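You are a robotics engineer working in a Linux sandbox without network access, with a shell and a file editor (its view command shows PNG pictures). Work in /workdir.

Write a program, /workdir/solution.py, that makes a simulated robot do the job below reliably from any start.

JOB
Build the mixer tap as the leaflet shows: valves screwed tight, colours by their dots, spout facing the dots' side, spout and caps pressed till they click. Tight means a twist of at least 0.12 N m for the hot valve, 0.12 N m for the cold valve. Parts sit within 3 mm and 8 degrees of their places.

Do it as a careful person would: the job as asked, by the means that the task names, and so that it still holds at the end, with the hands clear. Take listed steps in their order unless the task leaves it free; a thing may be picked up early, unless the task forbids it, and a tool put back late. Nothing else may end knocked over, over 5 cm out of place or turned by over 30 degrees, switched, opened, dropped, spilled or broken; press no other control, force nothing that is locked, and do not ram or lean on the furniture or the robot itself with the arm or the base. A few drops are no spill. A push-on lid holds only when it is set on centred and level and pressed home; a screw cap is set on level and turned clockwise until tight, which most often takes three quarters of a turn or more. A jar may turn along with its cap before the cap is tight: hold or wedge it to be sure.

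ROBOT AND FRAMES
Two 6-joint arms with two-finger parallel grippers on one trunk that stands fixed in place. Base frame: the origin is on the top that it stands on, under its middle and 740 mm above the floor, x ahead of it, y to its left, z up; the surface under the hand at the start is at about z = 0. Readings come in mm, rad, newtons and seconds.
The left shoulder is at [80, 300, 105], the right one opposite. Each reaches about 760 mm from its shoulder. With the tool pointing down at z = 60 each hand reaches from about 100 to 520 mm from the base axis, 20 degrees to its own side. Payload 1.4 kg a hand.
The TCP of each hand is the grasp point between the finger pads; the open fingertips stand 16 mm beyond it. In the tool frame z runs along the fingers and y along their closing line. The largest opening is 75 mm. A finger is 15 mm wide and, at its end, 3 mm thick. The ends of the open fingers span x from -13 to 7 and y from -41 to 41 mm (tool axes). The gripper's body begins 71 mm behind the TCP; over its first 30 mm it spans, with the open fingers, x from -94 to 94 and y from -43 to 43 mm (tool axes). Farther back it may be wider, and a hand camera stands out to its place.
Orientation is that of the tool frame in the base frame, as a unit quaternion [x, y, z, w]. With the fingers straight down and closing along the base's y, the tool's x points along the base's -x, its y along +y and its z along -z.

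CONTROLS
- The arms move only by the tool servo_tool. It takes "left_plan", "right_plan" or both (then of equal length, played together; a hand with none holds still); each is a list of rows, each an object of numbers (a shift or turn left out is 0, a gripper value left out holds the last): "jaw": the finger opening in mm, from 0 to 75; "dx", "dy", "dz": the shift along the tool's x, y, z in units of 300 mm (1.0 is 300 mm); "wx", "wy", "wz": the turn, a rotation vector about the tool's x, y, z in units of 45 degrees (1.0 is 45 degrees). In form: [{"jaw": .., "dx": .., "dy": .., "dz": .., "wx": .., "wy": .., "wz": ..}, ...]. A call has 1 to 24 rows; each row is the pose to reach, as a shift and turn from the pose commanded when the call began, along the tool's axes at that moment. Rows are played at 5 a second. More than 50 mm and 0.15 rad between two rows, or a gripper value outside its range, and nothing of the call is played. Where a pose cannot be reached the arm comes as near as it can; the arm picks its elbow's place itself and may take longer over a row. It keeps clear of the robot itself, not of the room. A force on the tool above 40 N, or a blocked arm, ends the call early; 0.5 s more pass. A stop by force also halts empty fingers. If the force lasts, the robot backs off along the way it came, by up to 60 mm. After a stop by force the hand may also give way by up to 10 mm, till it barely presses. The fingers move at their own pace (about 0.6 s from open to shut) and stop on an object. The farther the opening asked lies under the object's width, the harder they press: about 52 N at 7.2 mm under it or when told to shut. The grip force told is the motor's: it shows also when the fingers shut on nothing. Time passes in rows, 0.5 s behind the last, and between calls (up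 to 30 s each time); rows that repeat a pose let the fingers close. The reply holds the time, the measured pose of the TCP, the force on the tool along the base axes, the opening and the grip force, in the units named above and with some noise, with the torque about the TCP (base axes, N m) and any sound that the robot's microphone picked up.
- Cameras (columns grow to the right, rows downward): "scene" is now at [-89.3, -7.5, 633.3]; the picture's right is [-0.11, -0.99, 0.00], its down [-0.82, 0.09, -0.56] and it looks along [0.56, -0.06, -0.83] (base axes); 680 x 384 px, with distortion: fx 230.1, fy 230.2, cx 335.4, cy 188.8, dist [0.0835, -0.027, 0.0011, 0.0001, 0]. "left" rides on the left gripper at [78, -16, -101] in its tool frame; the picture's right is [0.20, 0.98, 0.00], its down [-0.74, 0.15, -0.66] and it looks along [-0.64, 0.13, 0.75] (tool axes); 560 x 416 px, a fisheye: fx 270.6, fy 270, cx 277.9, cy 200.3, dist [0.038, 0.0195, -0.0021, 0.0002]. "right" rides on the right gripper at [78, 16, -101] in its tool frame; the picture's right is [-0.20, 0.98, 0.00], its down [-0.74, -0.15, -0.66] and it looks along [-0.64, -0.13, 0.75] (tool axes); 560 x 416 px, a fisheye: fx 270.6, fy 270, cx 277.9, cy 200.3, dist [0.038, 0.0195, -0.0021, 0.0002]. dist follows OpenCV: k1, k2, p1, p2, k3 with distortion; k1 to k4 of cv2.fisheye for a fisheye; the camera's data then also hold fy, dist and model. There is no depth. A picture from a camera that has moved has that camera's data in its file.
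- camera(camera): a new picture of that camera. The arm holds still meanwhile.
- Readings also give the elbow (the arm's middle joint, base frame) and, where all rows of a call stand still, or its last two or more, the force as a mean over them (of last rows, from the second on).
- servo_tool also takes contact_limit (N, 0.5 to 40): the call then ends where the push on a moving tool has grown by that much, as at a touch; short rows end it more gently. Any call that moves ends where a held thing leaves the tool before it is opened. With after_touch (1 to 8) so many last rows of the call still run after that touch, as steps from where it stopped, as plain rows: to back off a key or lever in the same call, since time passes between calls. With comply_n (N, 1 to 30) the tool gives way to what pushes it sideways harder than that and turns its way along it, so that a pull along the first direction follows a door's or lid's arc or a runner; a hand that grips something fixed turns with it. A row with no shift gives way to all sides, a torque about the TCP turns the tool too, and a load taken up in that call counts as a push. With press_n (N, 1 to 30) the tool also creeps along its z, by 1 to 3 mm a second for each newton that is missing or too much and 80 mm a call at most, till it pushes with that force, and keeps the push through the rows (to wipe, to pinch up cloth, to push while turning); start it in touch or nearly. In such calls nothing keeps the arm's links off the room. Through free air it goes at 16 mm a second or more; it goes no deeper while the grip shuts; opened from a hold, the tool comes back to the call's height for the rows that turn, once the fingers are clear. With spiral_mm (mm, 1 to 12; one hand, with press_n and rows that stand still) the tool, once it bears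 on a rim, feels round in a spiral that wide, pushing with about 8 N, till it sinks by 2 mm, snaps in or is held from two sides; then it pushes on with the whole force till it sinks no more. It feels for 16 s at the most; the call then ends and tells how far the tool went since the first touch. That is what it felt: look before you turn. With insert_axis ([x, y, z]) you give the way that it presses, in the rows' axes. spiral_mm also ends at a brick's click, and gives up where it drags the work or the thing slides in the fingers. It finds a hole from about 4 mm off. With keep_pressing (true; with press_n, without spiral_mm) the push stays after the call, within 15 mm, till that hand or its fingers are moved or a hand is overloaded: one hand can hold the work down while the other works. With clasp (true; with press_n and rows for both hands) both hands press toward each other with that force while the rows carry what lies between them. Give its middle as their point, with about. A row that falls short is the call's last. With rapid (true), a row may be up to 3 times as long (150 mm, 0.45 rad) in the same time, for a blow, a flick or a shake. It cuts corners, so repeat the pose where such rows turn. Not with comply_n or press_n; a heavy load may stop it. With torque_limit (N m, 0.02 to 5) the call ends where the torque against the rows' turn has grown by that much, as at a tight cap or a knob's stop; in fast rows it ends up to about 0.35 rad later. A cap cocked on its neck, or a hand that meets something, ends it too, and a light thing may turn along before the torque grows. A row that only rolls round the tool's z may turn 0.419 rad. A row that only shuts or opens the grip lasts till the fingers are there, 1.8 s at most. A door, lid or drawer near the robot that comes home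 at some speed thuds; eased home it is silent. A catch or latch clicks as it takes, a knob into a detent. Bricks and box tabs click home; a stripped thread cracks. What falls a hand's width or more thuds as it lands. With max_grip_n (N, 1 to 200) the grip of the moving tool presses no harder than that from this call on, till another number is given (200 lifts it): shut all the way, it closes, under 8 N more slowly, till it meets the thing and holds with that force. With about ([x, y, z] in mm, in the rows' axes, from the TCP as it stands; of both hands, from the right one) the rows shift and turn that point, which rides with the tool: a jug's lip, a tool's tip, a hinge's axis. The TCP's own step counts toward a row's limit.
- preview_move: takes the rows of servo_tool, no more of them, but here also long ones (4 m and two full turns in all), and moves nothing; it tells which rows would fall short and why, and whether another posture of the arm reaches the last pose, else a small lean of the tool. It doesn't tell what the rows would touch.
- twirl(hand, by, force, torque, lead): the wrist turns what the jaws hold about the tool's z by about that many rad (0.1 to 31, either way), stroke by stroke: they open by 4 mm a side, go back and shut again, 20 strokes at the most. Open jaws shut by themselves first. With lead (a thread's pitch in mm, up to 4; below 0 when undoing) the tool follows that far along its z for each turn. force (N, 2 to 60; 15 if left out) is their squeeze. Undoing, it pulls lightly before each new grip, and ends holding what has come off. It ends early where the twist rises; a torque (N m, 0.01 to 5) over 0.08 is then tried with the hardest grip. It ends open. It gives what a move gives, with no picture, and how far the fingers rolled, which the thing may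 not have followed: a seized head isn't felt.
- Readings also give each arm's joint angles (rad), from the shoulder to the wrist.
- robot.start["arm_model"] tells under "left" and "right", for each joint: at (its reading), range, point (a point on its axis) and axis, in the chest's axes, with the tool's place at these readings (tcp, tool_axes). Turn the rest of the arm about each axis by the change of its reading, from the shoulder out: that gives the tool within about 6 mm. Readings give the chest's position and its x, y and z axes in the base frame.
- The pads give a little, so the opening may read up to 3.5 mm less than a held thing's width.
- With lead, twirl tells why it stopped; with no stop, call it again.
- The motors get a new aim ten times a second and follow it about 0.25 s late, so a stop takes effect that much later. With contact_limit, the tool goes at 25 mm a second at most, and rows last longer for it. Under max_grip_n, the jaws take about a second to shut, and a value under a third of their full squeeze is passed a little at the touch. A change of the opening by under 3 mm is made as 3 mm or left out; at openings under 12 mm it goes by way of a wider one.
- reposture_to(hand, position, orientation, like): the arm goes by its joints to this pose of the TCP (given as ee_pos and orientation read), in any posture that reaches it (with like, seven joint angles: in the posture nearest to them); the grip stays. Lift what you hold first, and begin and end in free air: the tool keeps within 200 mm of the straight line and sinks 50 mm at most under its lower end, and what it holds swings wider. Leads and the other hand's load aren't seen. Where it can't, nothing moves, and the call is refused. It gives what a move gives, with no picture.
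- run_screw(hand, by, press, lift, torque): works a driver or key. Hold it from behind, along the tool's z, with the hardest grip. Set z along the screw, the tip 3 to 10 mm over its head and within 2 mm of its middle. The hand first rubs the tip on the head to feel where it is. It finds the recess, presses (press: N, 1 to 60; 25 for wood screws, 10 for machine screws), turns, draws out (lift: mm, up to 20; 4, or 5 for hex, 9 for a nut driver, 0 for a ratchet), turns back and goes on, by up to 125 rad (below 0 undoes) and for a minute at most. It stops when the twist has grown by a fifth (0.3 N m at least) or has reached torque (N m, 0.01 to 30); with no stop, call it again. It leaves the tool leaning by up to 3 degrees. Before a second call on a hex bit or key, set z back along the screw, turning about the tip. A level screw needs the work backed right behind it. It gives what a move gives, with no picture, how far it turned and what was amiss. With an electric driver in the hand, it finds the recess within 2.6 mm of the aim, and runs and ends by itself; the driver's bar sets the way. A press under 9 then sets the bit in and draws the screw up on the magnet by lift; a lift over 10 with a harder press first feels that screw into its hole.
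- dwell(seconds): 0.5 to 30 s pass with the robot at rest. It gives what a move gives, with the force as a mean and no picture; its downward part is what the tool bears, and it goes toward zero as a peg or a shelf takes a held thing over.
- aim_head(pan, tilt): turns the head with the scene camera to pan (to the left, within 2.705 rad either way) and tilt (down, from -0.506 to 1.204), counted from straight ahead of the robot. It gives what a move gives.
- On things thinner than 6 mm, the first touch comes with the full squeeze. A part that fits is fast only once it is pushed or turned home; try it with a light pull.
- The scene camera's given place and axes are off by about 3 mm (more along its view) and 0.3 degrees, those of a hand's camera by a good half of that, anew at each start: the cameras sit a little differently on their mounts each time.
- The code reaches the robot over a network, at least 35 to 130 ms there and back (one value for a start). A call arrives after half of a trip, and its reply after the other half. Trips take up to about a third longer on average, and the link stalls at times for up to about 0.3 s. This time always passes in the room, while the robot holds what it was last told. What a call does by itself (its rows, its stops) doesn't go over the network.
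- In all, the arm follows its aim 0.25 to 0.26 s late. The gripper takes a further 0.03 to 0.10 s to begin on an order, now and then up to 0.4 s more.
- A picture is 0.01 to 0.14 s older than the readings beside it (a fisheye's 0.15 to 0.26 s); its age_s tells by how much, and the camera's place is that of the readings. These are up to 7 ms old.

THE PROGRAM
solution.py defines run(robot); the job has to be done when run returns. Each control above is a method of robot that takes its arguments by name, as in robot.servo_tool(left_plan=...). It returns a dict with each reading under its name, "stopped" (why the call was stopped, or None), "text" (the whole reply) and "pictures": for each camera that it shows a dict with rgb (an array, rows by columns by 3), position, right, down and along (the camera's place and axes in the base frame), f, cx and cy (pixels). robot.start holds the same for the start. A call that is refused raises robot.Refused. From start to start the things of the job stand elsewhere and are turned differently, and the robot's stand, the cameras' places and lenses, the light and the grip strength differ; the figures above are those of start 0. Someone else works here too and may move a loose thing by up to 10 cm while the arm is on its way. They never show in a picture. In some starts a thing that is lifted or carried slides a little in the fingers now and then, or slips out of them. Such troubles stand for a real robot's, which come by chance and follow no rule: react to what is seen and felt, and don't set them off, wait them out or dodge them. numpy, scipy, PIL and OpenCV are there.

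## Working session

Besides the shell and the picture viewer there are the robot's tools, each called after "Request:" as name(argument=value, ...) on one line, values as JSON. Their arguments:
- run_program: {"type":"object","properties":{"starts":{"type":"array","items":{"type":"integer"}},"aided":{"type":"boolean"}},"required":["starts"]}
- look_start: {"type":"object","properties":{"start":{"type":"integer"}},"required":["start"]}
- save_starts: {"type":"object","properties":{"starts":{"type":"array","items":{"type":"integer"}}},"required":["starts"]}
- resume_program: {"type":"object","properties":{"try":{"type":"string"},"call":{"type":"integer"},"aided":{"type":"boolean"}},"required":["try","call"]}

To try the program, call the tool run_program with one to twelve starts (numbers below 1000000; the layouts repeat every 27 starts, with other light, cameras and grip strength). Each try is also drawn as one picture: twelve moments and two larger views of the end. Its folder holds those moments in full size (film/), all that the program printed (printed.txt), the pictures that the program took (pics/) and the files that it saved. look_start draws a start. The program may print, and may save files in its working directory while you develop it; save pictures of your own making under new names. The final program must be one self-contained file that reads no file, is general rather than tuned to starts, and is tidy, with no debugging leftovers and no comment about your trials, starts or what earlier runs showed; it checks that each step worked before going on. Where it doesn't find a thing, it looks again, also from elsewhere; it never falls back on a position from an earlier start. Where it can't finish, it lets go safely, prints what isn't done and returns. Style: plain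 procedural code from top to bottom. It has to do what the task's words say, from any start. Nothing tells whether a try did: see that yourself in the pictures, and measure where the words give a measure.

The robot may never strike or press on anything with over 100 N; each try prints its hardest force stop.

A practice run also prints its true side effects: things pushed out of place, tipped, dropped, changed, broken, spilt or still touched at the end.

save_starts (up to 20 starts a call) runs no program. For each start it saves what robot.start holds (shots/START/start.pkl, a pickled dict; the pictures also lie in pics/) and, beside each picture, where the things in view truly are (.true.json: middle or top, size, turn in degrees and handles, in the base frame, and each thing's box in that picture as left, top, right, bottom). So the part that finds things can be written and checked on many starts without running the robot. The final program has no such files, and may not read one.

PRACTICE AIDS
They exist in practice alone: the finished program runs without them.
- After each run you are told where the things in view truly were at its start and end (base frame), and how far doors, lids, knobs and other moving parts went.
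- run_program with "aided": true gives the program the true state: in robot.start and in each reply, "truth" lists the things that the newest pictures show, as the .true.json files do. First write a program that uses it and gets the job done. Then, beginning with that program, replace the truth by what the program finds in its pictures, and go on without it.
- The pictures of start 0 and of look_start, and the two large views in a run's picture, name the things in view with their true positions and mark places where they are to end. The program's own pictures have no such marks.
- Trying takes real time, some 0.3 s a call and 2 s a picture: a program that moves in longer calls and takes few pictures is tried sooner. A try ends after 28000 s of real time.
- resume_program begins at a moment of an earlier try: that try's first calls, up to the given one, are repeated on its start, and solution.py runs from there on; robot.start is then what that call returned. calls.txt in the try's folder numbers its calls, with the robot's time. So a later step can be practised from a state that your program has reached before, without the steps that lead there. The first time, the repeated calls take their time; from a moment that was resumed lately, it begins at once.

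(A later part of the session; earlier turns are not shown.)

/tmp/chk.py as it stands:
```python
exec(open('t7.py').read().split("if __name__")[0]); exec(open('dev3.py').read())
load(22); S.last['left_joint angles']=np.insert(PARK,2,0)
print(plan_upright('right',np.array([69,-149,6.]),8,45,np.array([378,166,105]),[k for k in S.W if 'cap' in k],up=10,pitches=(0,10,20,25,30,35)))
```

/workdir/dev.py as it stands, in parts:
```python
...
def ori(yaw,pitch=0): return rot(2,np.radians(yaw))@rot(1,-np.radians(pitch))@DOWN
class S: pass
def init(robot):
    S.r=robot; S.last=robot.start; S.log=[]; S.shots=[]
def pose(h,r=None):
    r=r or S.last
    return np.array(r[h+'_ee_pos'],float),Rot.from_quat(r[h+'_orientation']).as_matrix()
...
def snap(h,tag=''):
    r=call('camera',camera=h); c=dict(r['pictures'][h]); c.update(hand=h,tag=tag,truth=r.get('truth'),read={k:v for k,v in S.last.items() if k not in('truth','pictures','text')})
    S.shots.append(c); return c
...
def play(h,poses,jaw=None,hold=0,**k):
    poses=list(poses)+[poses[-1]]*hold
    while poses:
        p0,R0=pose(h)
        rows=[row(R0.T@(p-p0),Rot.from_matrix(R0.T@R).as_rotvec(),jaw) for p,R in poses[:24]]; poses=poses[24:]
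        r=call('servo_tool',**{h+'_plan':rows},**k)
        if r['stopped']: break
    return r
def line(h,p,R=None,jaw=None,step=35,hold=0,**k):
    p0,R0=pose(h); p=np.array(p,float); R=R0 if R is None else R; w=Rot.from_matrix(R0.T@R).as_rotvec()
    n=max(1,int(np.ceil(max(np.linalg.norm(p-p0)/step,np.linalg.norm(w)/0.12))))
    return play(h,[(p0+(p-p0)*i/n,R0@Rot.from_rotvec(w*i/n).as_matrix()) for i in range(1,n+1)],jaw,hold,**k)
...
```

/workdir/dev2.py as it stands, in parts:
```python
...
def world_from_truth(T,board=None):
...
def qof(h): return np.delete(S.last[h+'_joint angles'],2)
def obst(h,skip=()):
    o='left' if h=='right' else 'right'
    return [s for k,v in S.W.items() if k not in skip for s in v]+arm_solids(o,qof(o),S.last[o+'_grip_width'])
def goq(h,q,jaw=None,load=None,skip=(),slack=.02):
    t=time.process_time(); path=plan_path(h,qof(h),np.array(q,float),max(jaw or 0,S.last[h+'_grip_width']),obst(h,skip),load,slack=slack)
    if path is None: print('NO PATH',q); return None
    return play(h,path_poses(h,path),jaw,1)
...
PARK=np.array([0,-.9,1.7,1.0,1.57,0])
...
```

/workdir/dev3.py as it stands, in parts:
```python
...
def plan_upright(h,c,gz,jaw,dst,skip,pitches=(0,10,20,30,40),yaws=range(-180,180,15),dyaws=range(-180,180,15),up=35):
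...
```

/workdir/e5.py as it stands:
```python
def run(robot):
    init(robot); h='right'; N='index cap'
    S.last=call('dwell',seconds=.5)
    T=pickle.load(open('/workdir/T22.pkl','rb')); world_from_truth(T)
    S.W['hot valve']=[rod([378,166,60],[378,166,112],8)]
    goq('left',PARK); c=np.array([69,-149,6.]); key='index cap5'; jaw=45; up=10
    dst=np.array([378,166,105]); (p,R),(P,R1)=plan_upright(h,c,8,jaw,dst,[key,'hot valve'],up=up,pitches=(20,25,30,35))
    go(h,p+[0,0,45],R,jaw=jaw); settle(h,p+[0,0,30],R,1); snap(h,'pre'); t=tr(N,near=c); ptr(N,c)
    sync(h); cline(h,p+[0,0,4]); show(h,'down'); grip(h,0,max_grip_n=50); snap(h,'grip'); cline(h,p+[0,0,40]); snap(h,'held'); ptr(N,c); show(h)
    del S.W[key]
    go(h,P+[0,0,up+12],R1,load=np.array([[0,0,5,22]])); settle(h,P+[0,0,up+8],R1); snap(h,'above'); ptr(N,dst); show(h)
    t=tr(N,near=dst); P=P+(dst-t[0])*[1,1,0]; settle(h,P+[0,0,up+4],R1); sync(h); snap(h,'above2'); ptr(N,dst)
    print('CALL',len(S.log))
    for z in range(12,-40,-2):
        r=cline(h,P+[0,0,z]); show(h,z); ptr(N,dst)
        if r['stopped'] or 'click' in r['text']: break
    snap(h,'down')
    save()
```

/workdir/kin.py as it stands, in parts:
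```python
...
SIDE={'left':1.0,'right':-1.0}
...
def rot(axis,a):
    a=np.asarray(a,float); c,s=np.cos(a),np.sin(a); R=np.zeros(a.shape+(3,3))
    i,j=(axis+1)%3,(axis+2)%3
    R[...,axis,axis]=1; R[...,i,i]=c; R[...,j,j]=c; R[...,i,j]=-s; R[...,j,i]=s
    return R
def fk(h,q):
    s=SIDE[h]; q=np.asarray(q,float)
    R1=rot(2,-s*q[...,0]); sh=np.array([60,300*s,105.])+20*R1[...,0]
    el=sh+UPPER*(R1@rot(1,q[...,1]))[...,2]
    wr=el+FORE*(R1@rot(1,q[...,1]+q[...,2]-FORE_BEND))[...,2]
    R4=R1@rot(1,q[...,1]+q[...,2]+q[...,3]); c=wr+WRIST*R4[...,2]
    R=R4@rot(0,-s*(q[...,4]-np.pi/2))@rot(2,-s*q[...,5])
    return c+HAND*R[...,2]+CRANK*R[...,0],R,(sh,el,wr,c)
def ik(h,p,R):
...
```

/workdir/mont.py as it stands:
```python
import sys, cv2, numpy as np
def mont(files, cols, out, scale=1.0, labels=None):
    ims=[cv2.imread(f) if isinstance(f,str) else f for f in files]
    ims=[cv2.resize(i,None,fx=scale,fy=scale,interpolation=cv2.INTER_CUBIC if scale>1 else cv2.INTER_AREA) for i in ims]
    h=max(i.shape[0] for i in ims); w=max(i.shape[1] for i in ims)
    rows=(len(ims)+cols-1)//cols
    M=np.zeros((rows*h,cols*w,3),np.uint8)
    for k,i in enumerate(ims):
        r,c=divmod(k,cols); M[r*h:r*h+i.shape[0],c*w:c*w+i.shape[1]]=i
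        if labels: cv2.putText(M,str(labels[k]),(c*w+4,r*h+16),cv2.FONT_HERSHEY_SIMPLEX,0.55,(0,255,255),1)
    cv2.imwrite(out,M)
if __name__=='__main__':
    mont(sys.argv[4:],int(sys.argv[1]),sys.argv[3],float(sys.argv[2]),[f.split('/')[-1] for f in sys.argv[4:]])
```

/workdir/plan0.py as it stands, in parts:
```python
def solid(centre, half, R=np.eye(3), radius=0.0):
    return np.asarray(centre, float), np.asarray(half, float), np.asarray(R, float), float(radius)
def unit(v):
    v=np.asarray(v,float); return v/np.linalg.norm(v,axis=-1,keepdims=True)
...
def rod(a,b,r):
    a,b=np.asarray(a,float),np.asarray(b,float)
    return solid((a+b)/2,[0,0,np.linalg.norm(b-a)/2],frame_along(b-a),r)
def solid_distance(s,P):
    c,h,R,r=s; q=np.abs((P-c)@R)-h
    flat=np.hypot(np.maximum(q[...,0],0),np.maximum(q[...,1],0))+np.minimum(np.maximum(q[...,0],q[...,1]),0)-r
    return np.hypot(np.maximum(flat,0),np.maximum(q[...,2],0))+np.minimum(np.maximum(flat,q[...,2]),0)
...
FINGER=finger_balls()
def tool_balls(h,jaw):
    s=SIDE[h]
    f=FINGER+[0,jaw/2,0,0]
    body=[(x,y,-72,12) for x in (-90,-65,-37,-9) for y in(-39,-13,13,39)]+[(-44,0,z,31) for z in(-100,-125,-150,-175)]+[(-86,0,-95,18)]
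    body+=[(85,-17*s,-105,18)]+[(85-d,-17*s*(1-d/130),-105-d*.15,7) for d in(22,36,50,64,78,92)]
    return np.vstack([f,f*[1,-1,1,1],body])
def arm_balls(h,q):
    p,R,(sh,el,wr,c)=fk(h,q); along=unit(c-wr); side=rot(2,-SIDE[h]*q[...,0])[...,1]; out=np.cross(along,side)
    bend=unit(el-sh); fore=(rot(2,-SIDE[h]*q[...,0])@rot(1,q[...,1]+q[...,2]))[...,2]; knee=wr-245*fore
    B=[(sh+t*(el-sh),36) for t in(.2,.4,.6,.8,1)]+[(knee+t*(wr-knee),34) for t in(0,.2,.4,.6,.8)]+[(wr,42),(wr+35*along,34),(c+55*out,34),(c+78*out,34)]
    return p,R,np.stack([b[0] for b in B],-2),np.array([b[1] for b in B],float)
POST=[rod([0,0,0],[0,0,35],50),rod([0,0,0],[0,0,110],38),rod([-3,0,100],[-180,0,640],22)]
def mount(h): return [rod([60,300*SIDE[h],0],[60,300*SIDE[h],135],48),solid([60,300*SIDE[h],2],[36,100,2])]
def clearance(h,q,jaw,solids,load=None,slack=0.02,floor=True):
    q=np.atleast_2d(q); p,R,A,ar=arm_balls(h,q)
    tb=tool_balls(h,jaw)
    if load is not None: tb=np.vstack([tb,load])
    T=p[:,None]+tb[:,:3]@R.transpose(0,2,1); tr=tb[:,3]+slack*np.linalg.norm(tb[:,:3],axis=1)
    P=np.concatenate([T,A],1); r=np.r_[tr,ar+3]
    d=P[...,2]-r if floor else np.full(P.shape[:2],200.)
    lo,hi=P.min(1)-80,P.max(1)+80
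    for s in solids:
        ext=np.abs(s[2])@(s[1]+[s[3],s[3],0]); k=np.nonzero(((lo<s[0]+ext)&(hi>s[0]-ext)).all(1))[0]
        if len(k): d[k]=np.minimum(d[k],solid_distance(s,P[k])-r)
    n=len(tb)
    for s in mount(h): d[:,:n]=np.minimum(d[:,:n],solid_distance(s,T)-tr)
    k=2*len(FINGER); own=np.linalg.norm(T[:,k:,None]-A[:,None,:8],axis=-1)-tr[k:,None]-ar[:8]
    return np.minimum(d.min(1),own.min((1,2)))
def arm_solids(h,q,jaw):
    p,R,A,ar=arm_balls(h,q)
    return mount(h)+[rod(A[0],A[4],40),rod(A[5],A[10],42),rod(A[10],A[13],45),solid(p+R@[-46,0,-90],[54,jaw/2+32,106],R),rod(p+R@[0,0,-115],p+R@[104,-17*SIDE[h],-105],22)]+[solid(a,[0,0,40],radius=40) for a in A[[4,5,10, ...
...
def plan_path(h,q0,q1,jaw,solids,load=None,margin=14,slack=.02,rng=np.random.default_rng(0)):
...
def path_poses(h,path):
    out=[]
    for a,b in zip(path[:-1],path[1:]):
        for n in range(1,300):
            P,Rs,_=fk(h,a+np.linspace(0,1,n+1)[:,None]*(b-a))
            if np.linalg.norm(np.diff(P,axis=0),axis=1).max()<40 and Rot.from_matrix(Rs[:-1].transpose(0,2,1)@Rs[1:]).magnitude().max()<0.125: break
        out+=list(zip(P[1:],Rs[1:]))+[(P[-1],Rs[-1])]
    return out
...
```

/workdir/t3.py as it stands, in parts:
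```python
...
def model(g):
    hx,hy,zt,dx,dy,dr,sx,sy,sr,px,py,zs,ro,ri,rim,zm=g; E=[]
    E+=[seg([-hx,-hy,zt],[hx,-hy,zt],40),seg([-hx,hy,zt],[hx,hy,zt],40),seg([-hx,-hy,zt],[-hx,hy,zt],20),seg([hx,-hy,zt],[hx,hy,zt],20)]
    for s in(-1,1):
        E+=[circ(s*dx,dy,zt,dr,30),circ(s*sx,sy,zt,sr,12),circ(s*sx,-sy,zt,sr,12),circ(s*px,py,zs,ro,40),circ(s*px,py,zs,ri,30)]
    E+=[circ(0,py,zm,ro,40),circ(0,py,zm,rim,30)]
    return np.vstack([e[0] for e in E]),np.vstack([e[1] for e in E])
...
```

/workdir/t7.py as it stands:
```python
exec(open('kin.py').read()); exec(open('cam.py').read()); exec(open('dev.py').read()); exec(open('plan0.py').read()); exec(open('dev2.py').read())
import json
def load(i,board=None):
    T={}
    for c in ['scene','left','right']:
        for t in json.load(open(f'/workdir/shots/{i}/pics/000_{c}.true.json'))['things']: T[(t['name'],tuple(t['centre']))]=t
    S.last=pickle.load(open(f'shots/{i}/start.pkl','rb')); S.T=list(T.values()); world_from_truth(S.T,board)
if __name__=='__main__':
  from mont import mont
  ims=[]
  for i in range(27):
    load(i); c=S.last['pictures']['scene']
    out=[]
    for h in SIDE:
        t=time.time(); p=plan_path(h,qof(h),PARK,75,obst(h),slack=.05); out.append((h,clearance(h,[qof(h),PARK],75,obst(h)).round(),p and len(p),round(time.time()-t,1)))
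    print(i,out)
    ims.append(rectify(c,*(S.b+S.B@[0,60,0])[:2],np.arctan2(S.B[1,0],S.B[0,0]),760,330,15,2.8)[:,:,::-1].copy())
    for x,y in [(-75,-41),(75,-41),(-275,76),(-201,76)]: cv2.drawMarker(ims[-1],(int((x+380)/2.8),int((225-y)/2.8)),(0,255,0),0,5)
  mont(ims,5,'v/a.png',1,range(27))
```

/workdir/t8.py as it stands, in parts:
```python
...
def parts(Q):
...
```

```bash
cd /workdir
sed -i "s/def mount(h): return \[rod(\[60,300\*SIDE\[h\],0\],\[60,300\*SIDE\[h\],135\],48)/def mount(h): return [rod([60,300*SIDE[h],0],[60,300*SIDE[h],160],75)/" plan0.py && sed -i 's/(0,10,20,25,30,35)/(10,20,25,30,35)/' /tmp/chk.py && python3 /tmp/chk.py | head -1; sed -i 's/pitches=(20,25,30,35))/pitches=(10,20,25,30,35))/' e5.py;  cat kin.py cam.py dev.py plan0.py dev2.py dev3.py e5.py > solution.py
```

```text
plan 17.833333333333332 35 (9.5, 150) (9.5, 30)
```

Request:
resume_program(try="012_start22", call=169, aided=true)

```text
start 22: the program ran to its end; ended at 321 s after 45 calls; force stops 0; side effects: none; picture: runs/018_start22/film.png
truly, at the start (base frame, mm): valve cover middle [639.0, 321.0, 13.0], turned 62.0 degrees; cross handle middle [468.0, 494.0, 9.0], turned -2.0 degrees; valve cover middle [160.0, -34.0, 13.0], turned 105.0 degrees; cross handle middle [354.0, -54.0, 9.0], turned -161.0 degrees; hot valve middle [315.0, 275.0, 11.0], turned 111.0 degrees; index cap middle [69.0, -149.0, 6.0], turned 7.0 degrees; cold valve middle [431.0, 318.0, 11.0], turned 84.0 degrees; index cap middle [611.0, 450.0, 6.0], turned -106.0 degrees; spout middle [260.0, -104.0, 88.0], turned -135.0 degrees; tap leaflet middle [593.0, -114.0, 133.0], turned -131.0 degrees
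truly, at the end (base frame, mm): valve cover middle [378.0, 166.0, 75.0], turned -17.0 degrees; cross handle middle [379.0, 166.0, 97.0], turned -34.0 degrees; valve cover middle [160.0, -34.0, 13.0], turned 105.0 degrees; cross handle middle [354.0, -54.0, 9.0], turned -161.0 degrees; hot valve middle [378.0, 166.0, 77.0], turned 109.0 degrees; index cap middle [69.0, -149.0, 6.0], turned 7.0 degrees; cold valve middle [431.0, 318.0, 11.0], turned 84.0 degrees; index cap middle [611.0, 450.0, 6.0], turned -106.0 degrees; spout middle [260.0, -104.0, 88.0], turned -135.0 degrees; tap leaflet middle [593.0, -114.0, 133.0], turned -131.0 degrees
, -122.9, 118.7] F [-0.4, 0.7, 0.7] M [-0.01, 0.02, 0.0] w 0.0 27.8
   truth index cap ([611.0, 450.0, 6.0], -106.0, 0)
-6 t 302.0 p [135.4, -121.9, 116.7] F [0.3, 0.4, 1.1] M [0.0, -0.01, 0.01] w 0.0 28.6
   truth index cap ([611.0, 450.0, 6.0], -106.0, 0)
-8 t 303.2 p [135.2, -122.5, 114.3] F [0.4, 1.7, 1.2] M [-0.01, 0.02, -0.01] w 0.0 28.3
   truth index cap ([611.0, 450.0, 6.0], -106.0, 0)
-10 t 304.4 p [135.2, -123.3, 112.4] F [0.0, 1.2, 0.7] M [0.0, 0.02, 0.0] w 0.0 28.4
   truth index cap ([611.0, 450.0, 6.0], -106.0, 0)
-12 t 305.7 p [135.4, -123.1, 110.8] F [-1.3, 1.2, 1.0] M [0.0, 0.01, 0.01] w 0.0 28.9
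   truth index cap ([611.0, 450.0, 6.0], -106.0, 0)
-14 t 306.9 p [135.0, -122.6, 108.8] F [1.0, -0.2, 0.7] M [-0.01, 0.02, 0.02] w 0.0 28.2
   truth index cap ([611.0, 450.0, 6.0], -106.0, 0)
-16 t 308.0 p [135.1, -122.5, 106.2] F [0.2, -0.2, -0.5] M [0.01, 0.03, -0.01] w 0.0 28.7
   truth index cap ([611.0, 450.0, 6.0], -106.0, 0)
-18 t 309.2 p [135.9, -122.5, 105.1] F [-1.0, 0.0, 1.3] M [0.02, -0.01, 0.03] w 0.0 28.7
   truth index cap ([611.0, 450.0, 6.0], -106.0, 0)
-20 t 310.4 p [135.7, -122.7, 102.7] F [-0.4, 0.8, 0.7] M [0.02, 0.01, 0.0] w 0.0 28.7
   truth index cap ([611.0, 450.0, 6.0], -106.0, 0)
-22 t 311.6 p [135.4, -122.4, 100.8] F [-0.7, -0.2, 1.0] M [-0.07, 0.0, 0.03] w 0.0 29.0
   truth index cap ([611.0, 450.0, 6.0], -106.0, 0)
-24 t 312.7 p [135.2, -123.1, 98.6] F [-0.1, 0.8, 1.6] M [-0.04, 0.01, 0.01] w 0.0 28.5
   truth index cap ([611.0, 450.0, 6.0], -106.0, 0)
-26 t 313.9 p [134.8, -122.8, 96.6] F [-0.2, -0.5, 1.3] M [-0.05, 0.0, -0.01] w 0.0 28.8
   truth index cap ([611.0, 450.0, 6.0], -106.0, 0)
-28 t 315.1 p [135.4, -122.8, 94.5] F [0.1, -0.4, 0.4] M [-0.01, 0.03, 0.0] w 0.0 28.4
   truth index cap ([611.0, 450.0, 6.0], -106.0, 0)
-30 t 316.2 p [136.1, -122.7, 92.9] F [-0.5, 0.1, 0.7] M [-0.05, -0.04, -0.02] w 0.0 28.7
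   truth index cap ([611.0, 450.0, 6.0], -106.0, 0)
-32 t 317.4 p [135.9, -122.1, 91.3] F [-0.4, -0.7, 1.1] M [-0.03, 0.0, -0.04] w 0.0 28.6
   truth index cap ([611.0, 450.0, 6.0], -106.0, 0)
-34 t 318.6 p [136.0, -122.6, 89.1] F [-0.6, 1.0, 1.3] M [-0.03, 0.0, 0.0] w 0.0 28.8
   truth index cap ([611.0, 450.0, 6.0], -106.0, 0)
-36 t 319.7 p [136.1, -123.5, 87.1] F [-0.5, 1.1, 1.1] M [-0.01, -0.07, 0.02] w 0.0 28.1
   truth index cap ([611.0, 450.0, 6.0], -106.0, 0)
-38 t 320.9 p [136.0, -122.9, 85.6] F [-0.3, -0.4, 0.6] M [0.03, 0.0, -0.02] w 0.0 28.6
   truth index cap ([611.0, 450.0, 6.0], -106.0, 0)
```

```bash
cd /workdir && cut -c1-150 runs/018_start22/printed.txt | head -16 | sed 's/truth index cap//' | paste - - | cut -c1-200
```

```text
plan 17.833333333333332 35 (9.5, 150) (9.5, 30)	   >> right hand out of reach, approached as far as the arm can: row 23 (row 23: the arm would meet the robot's body; short by 12.0 mm and 0.07 rad)
   >> right hand out of reach, approached as far as the arm can: row 1 (row 1: the arm would meet the robot's body; short by 3.0 mm and 0.0 rad)	    ([69.0, -149.0, 6.0], 7.0, 0)
   >> right hand out of reach, approached as far as the arm can: row 1 (row 1: the arm would meet the robot's body; short by 9.0 mm and 0.0 rad)	down t 274.4 p [77.1, -154.9, 51.2] F [0.4, 0.9, 0.5] M
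grip t 276.6 p [77.2, -154.9, 50.7] F [-0.7, -0.4, 0.4] M [-0.01, 0.01, -0.03] w 0.0 28.4	    ([69.0, -149.0, 6.0], 7.0, 0)
 t 278.4 p [77.3, -154.8, 86.1] F [0.0, -0.9, -1.2] M [0.03, -0.02, 0.0] w 0.0 28.4	    ([611.0, 450.0, 6.0], -106.0, 0)
 t 285.8 p [370.1, 163.1, 147.0] F [-2.2, -4.4, -1.2] M [0.05, -0.03, 0.03] w 0.0 29.1	    ([611.0, 450.0, 6.0], -106.0, 0)
CALL 18	12 t 291.4 p [135.2, -123.2, 134.3] F [1.0, -0.1, 0.4] M [-0.01, -0.02, 0.0] w 0.0 28.8
    ([611.0, 450.0, 6.0], -106.0, 0)	10 t 292.6 p [135.6, -123.1, 132.2] F [0.3, 1.0, 0.0] M [-0.03, 0.05, 0.01] w 0.0 28.8
```

```bash
cd /workdir && sed -i "s/\[60,300\*SIDE\[h\],160\],75)/[60,300*SIDE[h],135],48)/" plan0.py && cat > t9.py <<'E'
exec(open("t8.py").read().rsplit("if __name__",1)[0])
for run in('015','018'):
    L,_=pickle.load(open(f'runs/{run}_start22/log.pkl','rb'))
    for n,k,r in L:
        if 'meet' in r['text']:
            q=np.delete(r['right_joint angles'],2); d=parts(q[None]); k=sorted(d,key=lambda k:d[k][0])[:3]; print(q,[(a,d[a][0].round()) for a in k]); p,R,(sh,el,wr,c)=fk(h,q); print('   ',el,wr,c)
E
python3 t9.py; python3 -c "
import cv2
from mont import mont
import glob
f=sorted(glob.glob('runs/018_start22/film/*')); print(f[:14]); print(cv2.imread(f[0]).shape)"
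```

```text
Counter({"the arm would meet the robot's body": 478, 'ok': 408, 'the arm would meet the other arm': 9, 'joint 6 at its end (1 is at the shoulder)': 4, 'joint 4 at its end (1 is at the shoulder)': 1})
[ 1.96 -0.61  2.5   1.15  2.17  1.42] [(('rail', 'mount'), np.float64(37.0)), (('fing', 'mount'), np.float64(43.0)), (('fing', 'plate'), np.float64(55.0))]
    [ 109.64 -421.72  321.24] [  14.69 -188.88  301.33] [  11.97 -182.22  227.78]
[ 1.98 -0.59  2.55  1.11  2.17  1.43] [(('rail', 'mount'), np.float64(36.0)), (('fing', 'mount'), np.float64(41.0)), (('fing', 'plate'), np.float64(42.0))]
    [ 110.45 -417.61  323.63] [  12.07 -188.26  286.93] [   9.84 -183.07  213.25]
[ 1.98 -0.59  2.55  1.11  2.17  1.43] [(('rail', 'mount'), np.float64(36.0)), (('fing', 'mount'), np.float64(41.0)), (('fing', 'plate'), np.float64(42.0))]
    [ 110.45 -417.61  323.63] [  12.07 -188.26  286.93] [   9.81 -183.    213.26]
[ 0.99 -0.54  2.46  1.2   0.98 -1.54] [(('rail', 'mount'), np.float64(43.0)), (('fing', 'mount'), np.float64(47.0)), (('fing', 'plate'), np.float64(58.0))]
    [  -3.58 -397.51  331.03] [ 133.47 -187.32  305.34] [ 134.67 -185.49  231.47]
[ 1.03 -0.52  2.52  1.16  0.96 -1.59] [(('rail', 'mount'), np.float64(39.0)), (('fing', 'plate'), np.float64(42.0)), (('fing', 'mount'), np.float64(42.0))]
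    [   2.82 -395.88  333.84] [ 129.77 -183.02  286.95] [ 129.19 -184.    213.05]
[ 1.03 -0.52  2.52  1.16  0.96 -1.6 ] [(('rail', 'mount'), np.float64(39.0)), (('fing', 'plate'), np.float64(42.0)), (('fing', 'mount'), np.float64(42.0))]
    [   2.82 -395.88  333.84] [ 129.77 -183.02  286.95] [ 129.19 -184.    213.05]
['runs/018_start22/film/00_262s.png', 'runs/018_start22/film/01_262s.png', 'runs/018_start22/film/02_277s.png', 'runs/018_start22/film/03_277s.png', 'runs/018_start22/film/04_277s.png', 'runs/018_start22/film/05_291s.png', 'runs/018_start22/film/06_291s.png', 'runs/018_start22/film/07_307s.png', 'runs/018_start22/film/08_307s.png', 'runs/018_start22/film/09_307s.png', 'runs/018_start22/film/10_321s.png', 'runs/018_start22/film/11_321s.png']
(400, 640, 3)
```

```bash
cd /workdir && cat > t9.py <<'E'
exec(open("t8.py").read().rsplit("if __name__",1)[0])
from scipy.optimize import least_squares
extra=np.array([[ 1.98,-0.59,2.55,1.11,2.17,1.43],[ 1.96,-0.61,2.5,1.15,2.17,1.42],[ 0.99,-0.54,2.46,1.2,0.98,-1.54],[1.03,-0.52,2.52,1.16,0.96,-1.59]])
B=np.vstack([Bd[:,0],extra]); 
def prep(Q):
    p,R,A,ar=arm_balls(h,Q); tb=tool_balls(h,45); T=p[:,None]+tb[:,:3]@R.transpose(0,2,1)
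    _,_,(sh,el,wr,c)=fk(h,Q); R1=rot(2,Q[:,0]); R2=R1@rot(1,Q[:,1])
    return (T-[60,-300,0])@R1,(T-sh[:,None])@R2,tb[:,3]
D=parts(B); other=np.min([v for k,v in D.items() if k[1] in('foot','joint','pole','omount')],0); B=B[other>32]
F=Free[np.min([v for k,v in parts(Free).items() if k[1] in('mount','uparm')],0)<60][::2]
print(len(B),len(F)); PB,PF=prep(B),prep(F)
def dist(x,P):
    a=solid_distance(solid(x[:3],x[3:6]),P[0])-P[2]; b=solid_distance(solid(x[6:9],x[9:12]),P[1])-P[2]; c=solid_distance(solid(x[12:15],x[15:18]),P[1])-P[2]
    return np.stack([a.min(1),b.min(1),c.min(1)])
def res(x): return np.r_[dist(x,PB).min(0),np.minimum(dist(x,PF).min(0),0),(x-x0)*.02]
x0=np.array([0,0,70,60,60,70, 0,0,150,35,35,130, 0,0,0,45,60,45.])
x=least_squares(res,x0,loss='soft_l1',f_scale=2).x; print(x.round().reshape(3,6)); d=dist(x,PB); print(np.percentile(d.min(0),[0,5,25,50,75,95,100]),np.bincount(d.argmin(0)),d[:,-4:],np.percentile(dist(x,PF).min(0),[0,1,5]))
E
python3 t9.py
```

```text
Counter({"the arm would meet the robot's body": 478, 'ok': 408, 'the arm would meet the other arm': 9, 'joint 6 at its end (1 is at the shoulder)': 4, 'joint 4 at its end (1 is at the shoulder)': 1})
148 2644
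[[ -6. -10.  61.  54.  50.  61.]
 [142.  53. 117. 177. -16. 196.]
 [ -5.  -6.   5.  40.  25.  54.]]
[-8.98 -2.86 -0.69  0.9   4.04 11.05 33.61] [  1  38 109] [[30.77 33.9  39.08 34.65]
 [12.67 12.66  0.64 -0.46]
 [12.38 21.49 30.06 20.53]] [-8.86 -1.49  1.02]
```

```bash
cd /workdir && python3 - <<'E'
s=open('plan0.py').read()
s=s.replace("    k=2*len(FINGER); own","    d[:,:n]=np.minimum(d[:,:n],solid_distance(rod([60,300*SIDE[h],50],[60,300*SIDE[h],175],92),T)-tr)\n    d[:,n+10:]=np.minimum(d[:,n+10:],solid_distance(POST[2],A[:,10:])-ar[10:]-28)\n    k=2*len(FINGER); own")
open('plan0.py','w').write(s)
E
cat > /tmp/chk.py <<'E'
exec(open('t7.py').read().split("if __name__")[0]); exec(open('dev3.py').read())
for h,o in(('right','left'),('left','right')):
  load(22); S.last[o+'_joint angles']=np.insert(PARK,2,0)
  for pt in(-30,-20,-10,10,20,30,40):
    try: plan_upright(h,np.array([69,-149,6.]),8,45,np.array([378,166,105]),[k for k in S.W if 'cap' in k],up=10,pitches=(pt,))
    except ValueError: print(h,pt,'none')
E
python3 /tmp/chk.py
```

```text
right -30 none
right -20 none
right -10 none
right 10 none
right 20 none
right 30 none
plan 7.6391593063732435 40 (np.float64(-0.5275073602934235), 15) (9.5, 15)
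plan 19.988541533891073 -30 (9.5, 15) (np.float64(9.488541533891073), 90)
plan 19.412553422422302 -20 (9.5, 15) (np.float64(9.245886755755633), 90)
plan 18.769105884939034 -10 (9.5, 165) (np.float64(8.935772551605703), 90)
plan 18.442274855563493 10 (9.5, -135) (np.float64(9.275608188896825), -30)
plan 18.333333333333332 20 (9.5, -150) (9.5, -75)
plan 18.0 30 (9.5, -165) (9.5, -75)
plan 17.666666666666668 40 (9.5, -105) (9.5, -75)
```

```bash
cd /workdir && cat > /tmp/chk2.py <<'E'
exec(open("t8.py").read().rsplit("if __name__",1)[0])
L,_=pickle.load(open(f'runs/014_start22/log.pkl','rb'))
for n,k,r in L:
    if 'meet' in r['text']:
        q=np.delete(r['left_joint angles'],2); d=parts(q[None]); k=sorted(d,key=lambda k:d[k][0])[:4]; print(q,[(a,d[a][0].round()) for a in k]); p,R,(sh,el,wr,c)=fk('left',q); print('   ',el,wr,c, r['right_joint angles'])
        p,R,A,ar=arm_balls('left',q); tb=tool_balls('left',45); T=p+tb[:,:3]@R.T
        print([ (solid_distance(s,np.vstack([T,A]))-np.r_[tb[:,3],ar]).min().round() for s in arm_solids('right',np.delete(r['right_joint angles'],2),75)])
E
python3 /tmp/chk2.py
```

```text
Counter({"the arm would meet the robot's body": 478, 'ok': 408, 'the arm would meet the other arm': 9, 'joint 6 at its end (1 is at the shoulder)': 4, 'joint 4 at its end (1 is at the shoulder)': 1})
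[ 1.5   0.64  1.33  1.01  1.26 -1.09] [(('fing', 'omount'), np.float64(32.0)), (('rail', 'omount'), np.float64(32.0)), (('wrist', 'omount'), np.float64(59.0)), (('motor', 'omount'), np.float64(68.0))]
    [ 71.87 122.53 316.6 ] [  88.5  -126.02  276.91] [  89.29 -137.81  203.96] [0.023, -0.888, 0.0, 1.677, 1.012, 1.587, 0.007]
[np.float64(32.0), np.float64(31.0), np.float64(40.0), np.float64(188.0), np.float64(199.0), np.float64(127.0), np.float64(76.0), np.float64(163.0), np.float64(210.0), np.float64(187.0), np.float64(223.0)]
```

```bash
cd /workdir && cat > t9.py <<'E'
exec(open("t8.py").read().rsplit("if __name__",1)[0])
from scipy.optimize import least_squares
extra=np.array([[ 1.98,-0.59,2.55,1.11,2.17,1.43],[ 1.96,-0.61,2.5,1.15,2.17,1.42],[ 0.99,-0.54,2.46,1.2,0.98,-1.54],[1.03,-0.52,2.52,1.16,0.96,-1.59],[ 1.5,0.64,1.33,1.01,1.26,-1.09]])
B=np.vstack([Bd[:,0]]+[extra]*3); 
def prep(Q):
    p,R,A,ar=arm_balls(h,Q); tb=tool_balls(h,45); T=p[:,None]+tb[:,:3]@R.transpose(0,2,1)
    _,_,(sh,el,wr,c)=fk(h,Q); R1=rot(2,Q[:,0]); R2=R1@rot(1,Q[:,1]); M=T.copy(); M[...,1]=np.abs(M[...,1])-300; M[...,0]-=60
    return M,(T-[60,-300,0])@R1,(T-sh[:,None])@R2,tb[:,3]
D=parts(B); other=np.min([v for k,v in D.items() if k[1] in('foot','joint','pole')],0); B=B[other>32]
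F=Free[np.min([v for k,v in parts(Free).items() if k[1] in('mount','uparm','omount')],0)<60][::2]
print(len(B),len(F)); PB,PF=prep(B),prep(F)
def dist(x,P): return np.stack([(solid_distance(solid(x[6*i:6*i+3],np.abs(x[6*i+3:6*i+6])),P[i])-P[3]).min(1) for i in range(3)])
def res(x): return np.r_[dist(x,PB).min(0),np.minimum(dist(x,PF).min(0),0),(x-x0)*.05]
x0=np.array([0,0,35,45,110,40, 10,0,100,50,50,45, 0,0,130,36,40,150.])
x=least_squares(res,x0,loss='soft_l1',f_scale=2).x; print(x.round().reshape(3,6)); d=dist(x,PB); print(np.percentile(d.min(0),[0,5,25,50,75,95,100]),np.bincount(d.argmin(0)),d[:,-5:],np.percentile(dist(x,PF).min(0),[0,1,5]))
E
python3 t9.py
```

```text
Counter({"the arm would meet the robot's body": 478, 'ok': 408, 'the arm would meet the other arm': 9, 'joint 6 at its end (1 is at the shoulder)': 4, 'joint 4 at its end (1 is at the shoulder)': 1})
163 2729
[[ -5.  -4.  24.  43. 113.  29.]
 [ 12.  10.  87.  52.  36.  32.]
 [ -1.   0. 113.  35.  13. 167.]]
[-10.41  -5.08  -1.46   0.77   3.83  10.38  41.5 ] [45 22 96] [[  0.78  11.06  10.38   0.22  -1.45]
 [ 15.83  20.3   23.88  19.45 303.03]
 [ 24.06  31.34  34.19  25.34 213.05]] [-6.1  -1.55  3.58]
```

```bash
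cd /workdir && python3 - <<'E'
s=open('plan0.py').read()
s=s.replace("    d[:,:n]=np.minimum(d[:,:n],solid_distance(rod([60,300*SIDE[h],50],[60,300*SIDE[h],175],92),T)-tr)\n","")
s=s.replace("rod([60,300*SIDE[h],0],[60,300*SIDE[h],135],48),solid([60,300*SIDE[h],2],[36,100,2])","rod([60,300*SIDE[h],0],[60,300*SIDE[h],150],68),solid([60,300*SIDE[h],0],[48,118,62])")
open('plan0.py','w').write(s)
E
python3 /tmp/chk.py;  sed -i "s/h='right'; N/h='left'; N/; s/goq('left',PARK); //; s/pitches=(10,20,25,30,35))/pitches=(20,25,30))/" e5.py;  cat kin.py cam.py dev.py plan0.py dev2.py dev3.py e5.py > solution.py
```

```text
right -30 none
right -20 none
right -10 none
right 10 none
right 20 none
right 30 none
plan -9.130078907252434 40 (np.float64(-17.2967455739191), 15) (9.5, 15)
plan 10.614735565354195 -30 (np.float64(0.12619403146312003), 30) (np.float64(9.488541533891075), 90)
plan 11.439259003715176 -20 (np.float64(1.5267055812928763), 30) (np.float64(9.245886755755633), 90)
plan 6.41476699492857 -10 (np.float64(-2.8543388900104665), 30) (np.float64(8.935772551605703), 90)
plan -0.7218912994878341 10 (np.float64(-9.664166155051326), 0) (np.float64(9.275608188896825), -30)
plan 6.880661987962175 20 (np.float64(-1.952671345371158), -90) (9.5, -75)
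plan 9.857787964481494 30 (np.float64(1.3577879644814939), -105) (9.5, -75)
plan 17.666666666666668 40 (9.5, -105) (9.5, -75)
```

```bash
cd /workdir && sed -i "s/pitches=(20,25,30))/pitches=(40,))/; s/t=tr(N,near=dst); P=P/t=tr(N,near=dst); assert t[0][2]>50; P=P/" e5.py;  cat kin.py cam.py dev.py plan0.py dev2.py dev3.py e5.py > solution.py
```

```text
(no output)
```

Request:
resume_program(try="012_start22", call=169, aided=true)

```text
start 22: the program crashed; ended at 283 s after 13 calls; force stops 0; side effects: none; picture: runs/019_start22/film.png
truly, at the start (base frame, mm): valve cover middle [639.0, 321.0, 13.0], turned 62.0 degrees; cross handle middle [468.0, 494.0, 9.0], turned -2.0 degrees; valve cover middle [160.0, -34.0, 13.0], turned 105.0 degrees; cross handle middle [354.0, -54.0, 9.0], turned -161.0 degrees; hot valve middle [315.0, 275.0, 11.0], turned 111.0 degrees; index cap middle [69.0, -149.0, 6.0], turned 7.0 degrees; cold valve middle [431.0, 318.0, 11.0], turned 84.0 degrees; index cap middle [611.0, 450.0, 6.0], turned -106.0 degrees; spout middle [260.0, -104.0, 88.0], turned -135.0 degrees; tap leaflet middle [593.0, -114.0, 133.0], turned -131.0 degrees
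truly, at the end (base frame, mm): valve cover middle [378.0, 166.0, 75.0], turned -17.0 degrees; cross handle middle [379.0, 166.0, 97.0], turned -34.0 degrees; valve cover middle [160.0, -34.0, 13.0], turned 105.0 degrees; cross handle middle [354.0, -54.0, 9.0], turned -161.0 degrees; hot valve middle [378.0, 166.0, 77.0], turned 109.0 degrees; index cap middle [69.0, -149.0, 6.0], turned 7.0 degrees; cold valve middle [431.0, 318.0, 11.0], turned 84.0 degrees; index cap middle [611.0, 450.0, 6.0], turned -106.0 degrees; spout middle [237.0, -130.0, 83.0], turned -96.0 degrees; tap leaflet middle [593.0, -114.0, 133.0], turned -131.0 degrees
plan 17.666666666666668 40 (9.5, -105) (9.5, -75)
   truth index cap ([69.0, -149.0, 6.0], 7.0, 0)
down t 271.3 p [70.9, -136.1, 28.4] F [2.5, 7.9, 18.2] M [0.45, 0.3, -0.18] w 45.1 0.0
grip t 273.5 p [66.3, -136.5, 28.5] F [0.0, 9.1, 13.9] M [0.17, 0.02, 0.01] w 0.0 44.6
   truth index cap ([69.0, -149.0, 6.0], 7.0, 0)
 t 275.3 p [71.4, -137.3, 56.1] F [0.4, -0.6, -1.0] M [-0.05, 0.02, 0.0] w 0.0 44.1
   truth index cap ([611.0, 450.0, 6.0], -106.0, 0)
 t 282.5 p [375.2, 177.3, 139.3] F [-1.5, -0.3, -2.2] M [0.02, -0.04, 0.01] w 0.0 43.9
Traceback (most recent call last):
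  File "solution.py", line 307, in run
    t=tr(N,near=dst); assert t[0][2]>50; P=P+(dst-t[0])*[1,1,0]; settle(h,P+[0,0,up+4],R1); sync(h); snap(h,'above2'); ptr(N,dst)
                             ^^^^^^^^^^
AssertionError
```

```bash
cd /workdir && cut -c1-150 runs/019_start22/printed.txt | head -14 | sed 's/truth index cap//' | paste - - | cut -c1-200
```

```text
plan 17.666666666666668 40 (9.5, -105) (9.5, -75)	    ([69.0, -149.0, 6.0], 7.0, 0)
down t 271.3 p [70.9, -136.1, 28.4] F [2.5, 7.9, 18.2] M [0.45, 0.3, -0.18] w 45.1 0.0	grip t 273.5 p [66.3, -136.5, 28.5] F [0.0, 9.1, 13.9] M [0.17, 0.02, 0.01] w 0.0 44.6
    ([69.0, -149.0, 6.0], 7.0, 0)	 t 275.3 p [71.4, -137.3, 56.1] F [0.4, -0.6, -1.0] M [-0.05, 0.02, 0.0] w 0.0 44.1
    ([611.0, 450.0, 6.0], -106.0, 0)	 t 282.5 p [375.2, 177.3, 139.3] F [-1.5, -0.3, -2.2] M [0.02, -0.04, 0.01] w 0.0 43.9
Traceback (most recent call last):	  File "<frozen runpy>", line 203, in _run_module_as_main
```

```bash
cd /workdir && ls runs/019_start22/pics runs/019_start22/film | head -40; python3 - <<'E'
import glob,cv2
from mont import mont
f=sorted(glob.glob('runs/019_start22/film/*')); p=sorted(glob.glob('runs/019_start22/pics/*.png'))
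ims=[cv2.imread(f[i])[20:340,120:520] for i in(1,3,5,7,9,11)]+[cv2.imread(x)[::-1,::-1][70:390,80:480].copy() for x in p[-4:-2]]
mont(ims,4,'v/a.png',.9,[x.split('/')[-1] for x in [f[i] for i in(1,3,5,7,9,11)]+p[-4:-2]])
E
```

```text
runs/019_start22/film:
00_262s.png
01_262s.png
02_262s.png
03_280s.png
04_280s.png
05_280s.png
06_280s.png
07_280s.png
08_280s.png
09_283s.png
10_283s.png
11_283s.png

runs/019_start22/pics:
206_left.json
206_left.png
210_left.json
210_left.png
213_left.json
213_left.png
215_left.json
215_left.png
220_left.json
220_left.png
```

View /workdir/v/a.png

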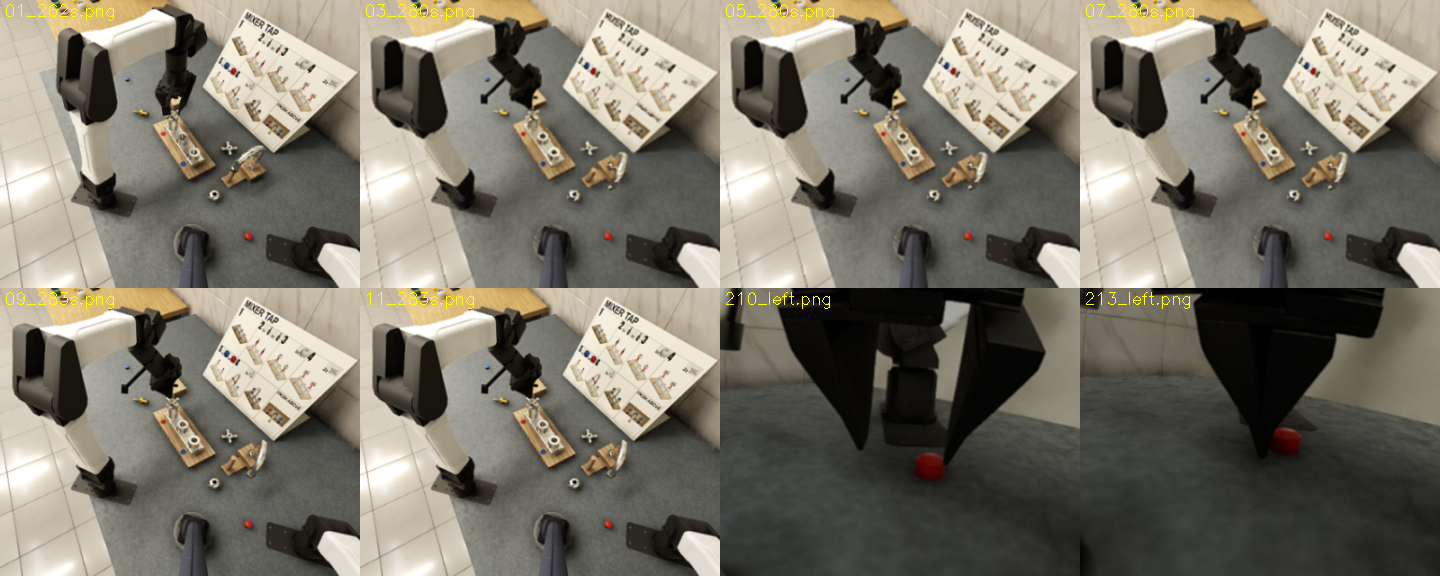

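```bash
cd /workdir && cat lib0.py t1.py; python3 - <<'E'
import pickle
s=pickle.load(open('shots/22/start.pkl','rb'))
print(s['arm_model']['left']); print({k:v for k,v in s['pictures']['left'].items() if k!='rgb'})
E
```

```text
import numpy as np, cv2, time, pickle
from scipy.spatial.transform import Rotation as Rot
np.set_printoptions(precision=2, suppress=True, linewidth=160)
DOWN=np.array([[-1.,0,0],[0,1,0],[0,0,-1]])
def rz(a): return Rot.from_rotvec([0,0,a]).as_matrix()
def ry(a): return Rot.from_rotvec([0,a,0]).as_matrix()
def rx(a): return Rot.from_rotvec([a,0,0]).as_matrix()
def ori(yaw,pitch=0): return rz(np.radians(yaw))@ry(-np.radians(pitch))@DOWN
class S: pass
def init(robot):
    S.r=robot; S.last=robot.start; S.log=[]
    S.cmd={h:pose(h) for h in('left','right')}
def pose(h,r=None):
    r=r or S.last
    return np.array(r[h+'_ee_pos'],float),Rot.from_quat(r[h+'_orientation']).as_matrix()
def call(name,**k):
    r=getattr(S.r,name)(**k)
    if 'left_ee_pos' in r: S.last=r
    S.log.append((name,k,r))
    return r
def row(d,w,jaw=None):
    o=dict(dx=d[0]/300,dy=d[1]/300,dz=d[2]/300,wx=w[0]/(np.pi/4),wy=w[1]/(np.pi/4),wz=w[2]/(np.pi/4))
    if jaw is not None: o['jaw']=jaw
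    return {k:float(v) for k,v in o.items()}
def move(h,p,R,jaw=None,step=40,hold=0,**k):
    p=np.array(p,float)
    while True:
        p0,R0=S.cmd[h]
        d=R0.T@(p-p0); w=Rot.from_matrix(R0.T@R).as_rotvec()
        n=max(1,int(np.ceil(max(np.linalg.norm(d)/step,np.linalg.norm(w)/0.14))))
        m=min(n,24-hold)
        rows=[row(d*i/n,w*i/n,jaw) for i in range(1,m+1)]
        if m==n: rows+=[rows[-1]]*hold
        r=call('servo_tool',**{h+'_plan':rows},**k)
        S.cmd[h]=(p0+R0@d*m/n,R0@Rot.from_rotvec(w*m/n).as_matrix())
        if r['stopped']:
            print('STOPPED',r['stopped']); S.cmd[h]=pose(h); return r
        if m==n: return r
def err(h):
    p,R=pose(h); p0,R0=S.cmd[h]
    return p-p0, np.degrees(Rot.from_matrix(R@R0.T).as_rotvec())
def save(n='log.pkl'): pickle.dump(S.log,open(n,'wb'))
from mont import mont
import pickle, numpy as np, cv2
from cam import *
L,S=pickle.load(open('runs/005_start0/log.pkl','rb'))
ims=[]
for i in [0,1,2,3,4,5,6,7,20]:
    im=rectify(S[i],364,150,np.radians(-133),280,180,12,0.5)[:,:,::-1].copy()
    for x in range(-120,121,20): cv2.line(im,(280+2*x,0),(280+2*x,8),(0,255,0),1)
    for x in (-75,0,75):
        for y in (-40,0,40): cv2.drawMarker(im,(280+2*x,180+2*y),(0,255,0),cv2.MARKER_CROSS,7)
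    ims.append(im)
mont(ims,3,'v/a.png',1.0,range(9))
I=list(range(13,20))+[8,9]
mont([S[i]['rgb'][::-1,::-1,::-1].copy() for i in I],3,'v/b.png',1.0,I)
{'at': [-0.97546, 0.39497, 0.0, 1.39853, 1.34338, 1.57603, -0.97512], 'range': [[-2.58309, 3.01942], [-1.53589, 2.05949], [0.0, 0.0], [0.03491, 3.05433], [-1.53589, 1.53589], [0.03491, 3.10669], [-2.05949, 2.05949]], 'point': [[60.0, 300.0, -40.9], [71.2, 316.5, 0.0], [71.2, 316.5, 0.0], [128.2, 400.6, 243.7], [269.6, 609.5, 248.1], [291.9, 642.5, 174.3], [269.7, 610.0, 138.9]], 'axis': [[0.0, 0.0, -1.0], [-0.828, 0.5608, 0.0], [0.0, 0.0, 0.0], [-0.828, 0.5608, 0.0], [-0.828, 0.5608, 0.0], [0.5607, 0.828, 0.0048], [0.0017, -0.0069, 1.0]], 'slides': [False, False, False, False, False, False, False], 'tcp': [225.5, 610.9, 7.9], 'tool_axes': [[-1.0, -0.0004, 0.0017], [-0.0004, 1.0, 0.0069], [-0.0017, 0.0069, -1.0]]}
{'position': array([147.5, 595.1, 213.8]), 'right': array([-0.2051,  0.9787,  0.0061]), 'down': array([0.7401, 0.151 , 0.6553]), 'along': array([ 0.6405,  0.1389, -0.7553]), 'f': 270.6, 'cx': 277.9, 'cy': 200.3, 'fy': 270.0, 'dist': array([ 0.038 ,  0.0195, -0.0021,  0.0002]), 'model': 'fisheye', 'age_s': 0.203}
```

```bash
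cd /workdir
cat > e7.py <<'E'
def run(robot):
    init(robot); rng=np.random.default_rng(3); T=robot.start['truth']; world_from_truth(T)
    for h in SIDE:
        line(h,pose(h)[0]+[-40,0,20]); goq(h,PARK,slack=.05)
    C=np.array([t['centre'] for t in T])
    for h in SIDE:
        n=0; s=SIDE[h]
        while n<26:
            p=rng.uniform([50,-150,50],[700,600,200])*[1,s,1]; R=ori(rng.uniform(-180,180),rng.uniform(-50,50)); q,room=ik(h,p,R)
            if room<.06 or clearance(h,q,45,obst(h),slack=.06)[0]<25: continue
            cp=p+R@[78,-16*s,-101]; al=R@[-.64,.13*s,.75]; dn=R@[-.74,.15*s,-.66]; v=unit(np.vstack([C,S.b])-cp)
            vis=(v@al>.72)&(v@dn<.1)
            if vis.sum()<4 or not vis[-1]: continue
            path=plan_path(h,qof(h),q,45,obst(h),margin=25,slack=.06)
            if path is None: continue
            play(h,path_poses(h,path),45,2); snap(h); n+=1
        goq(h,PARK,slack=.05)
    pickle.dump(([],S.shots),open('log.pkl','wb'))
E
cat kin.py cam.py dev.py plan0.py dev2.py dev3.py e7.py > solution.py
```

```text
(no output)
```

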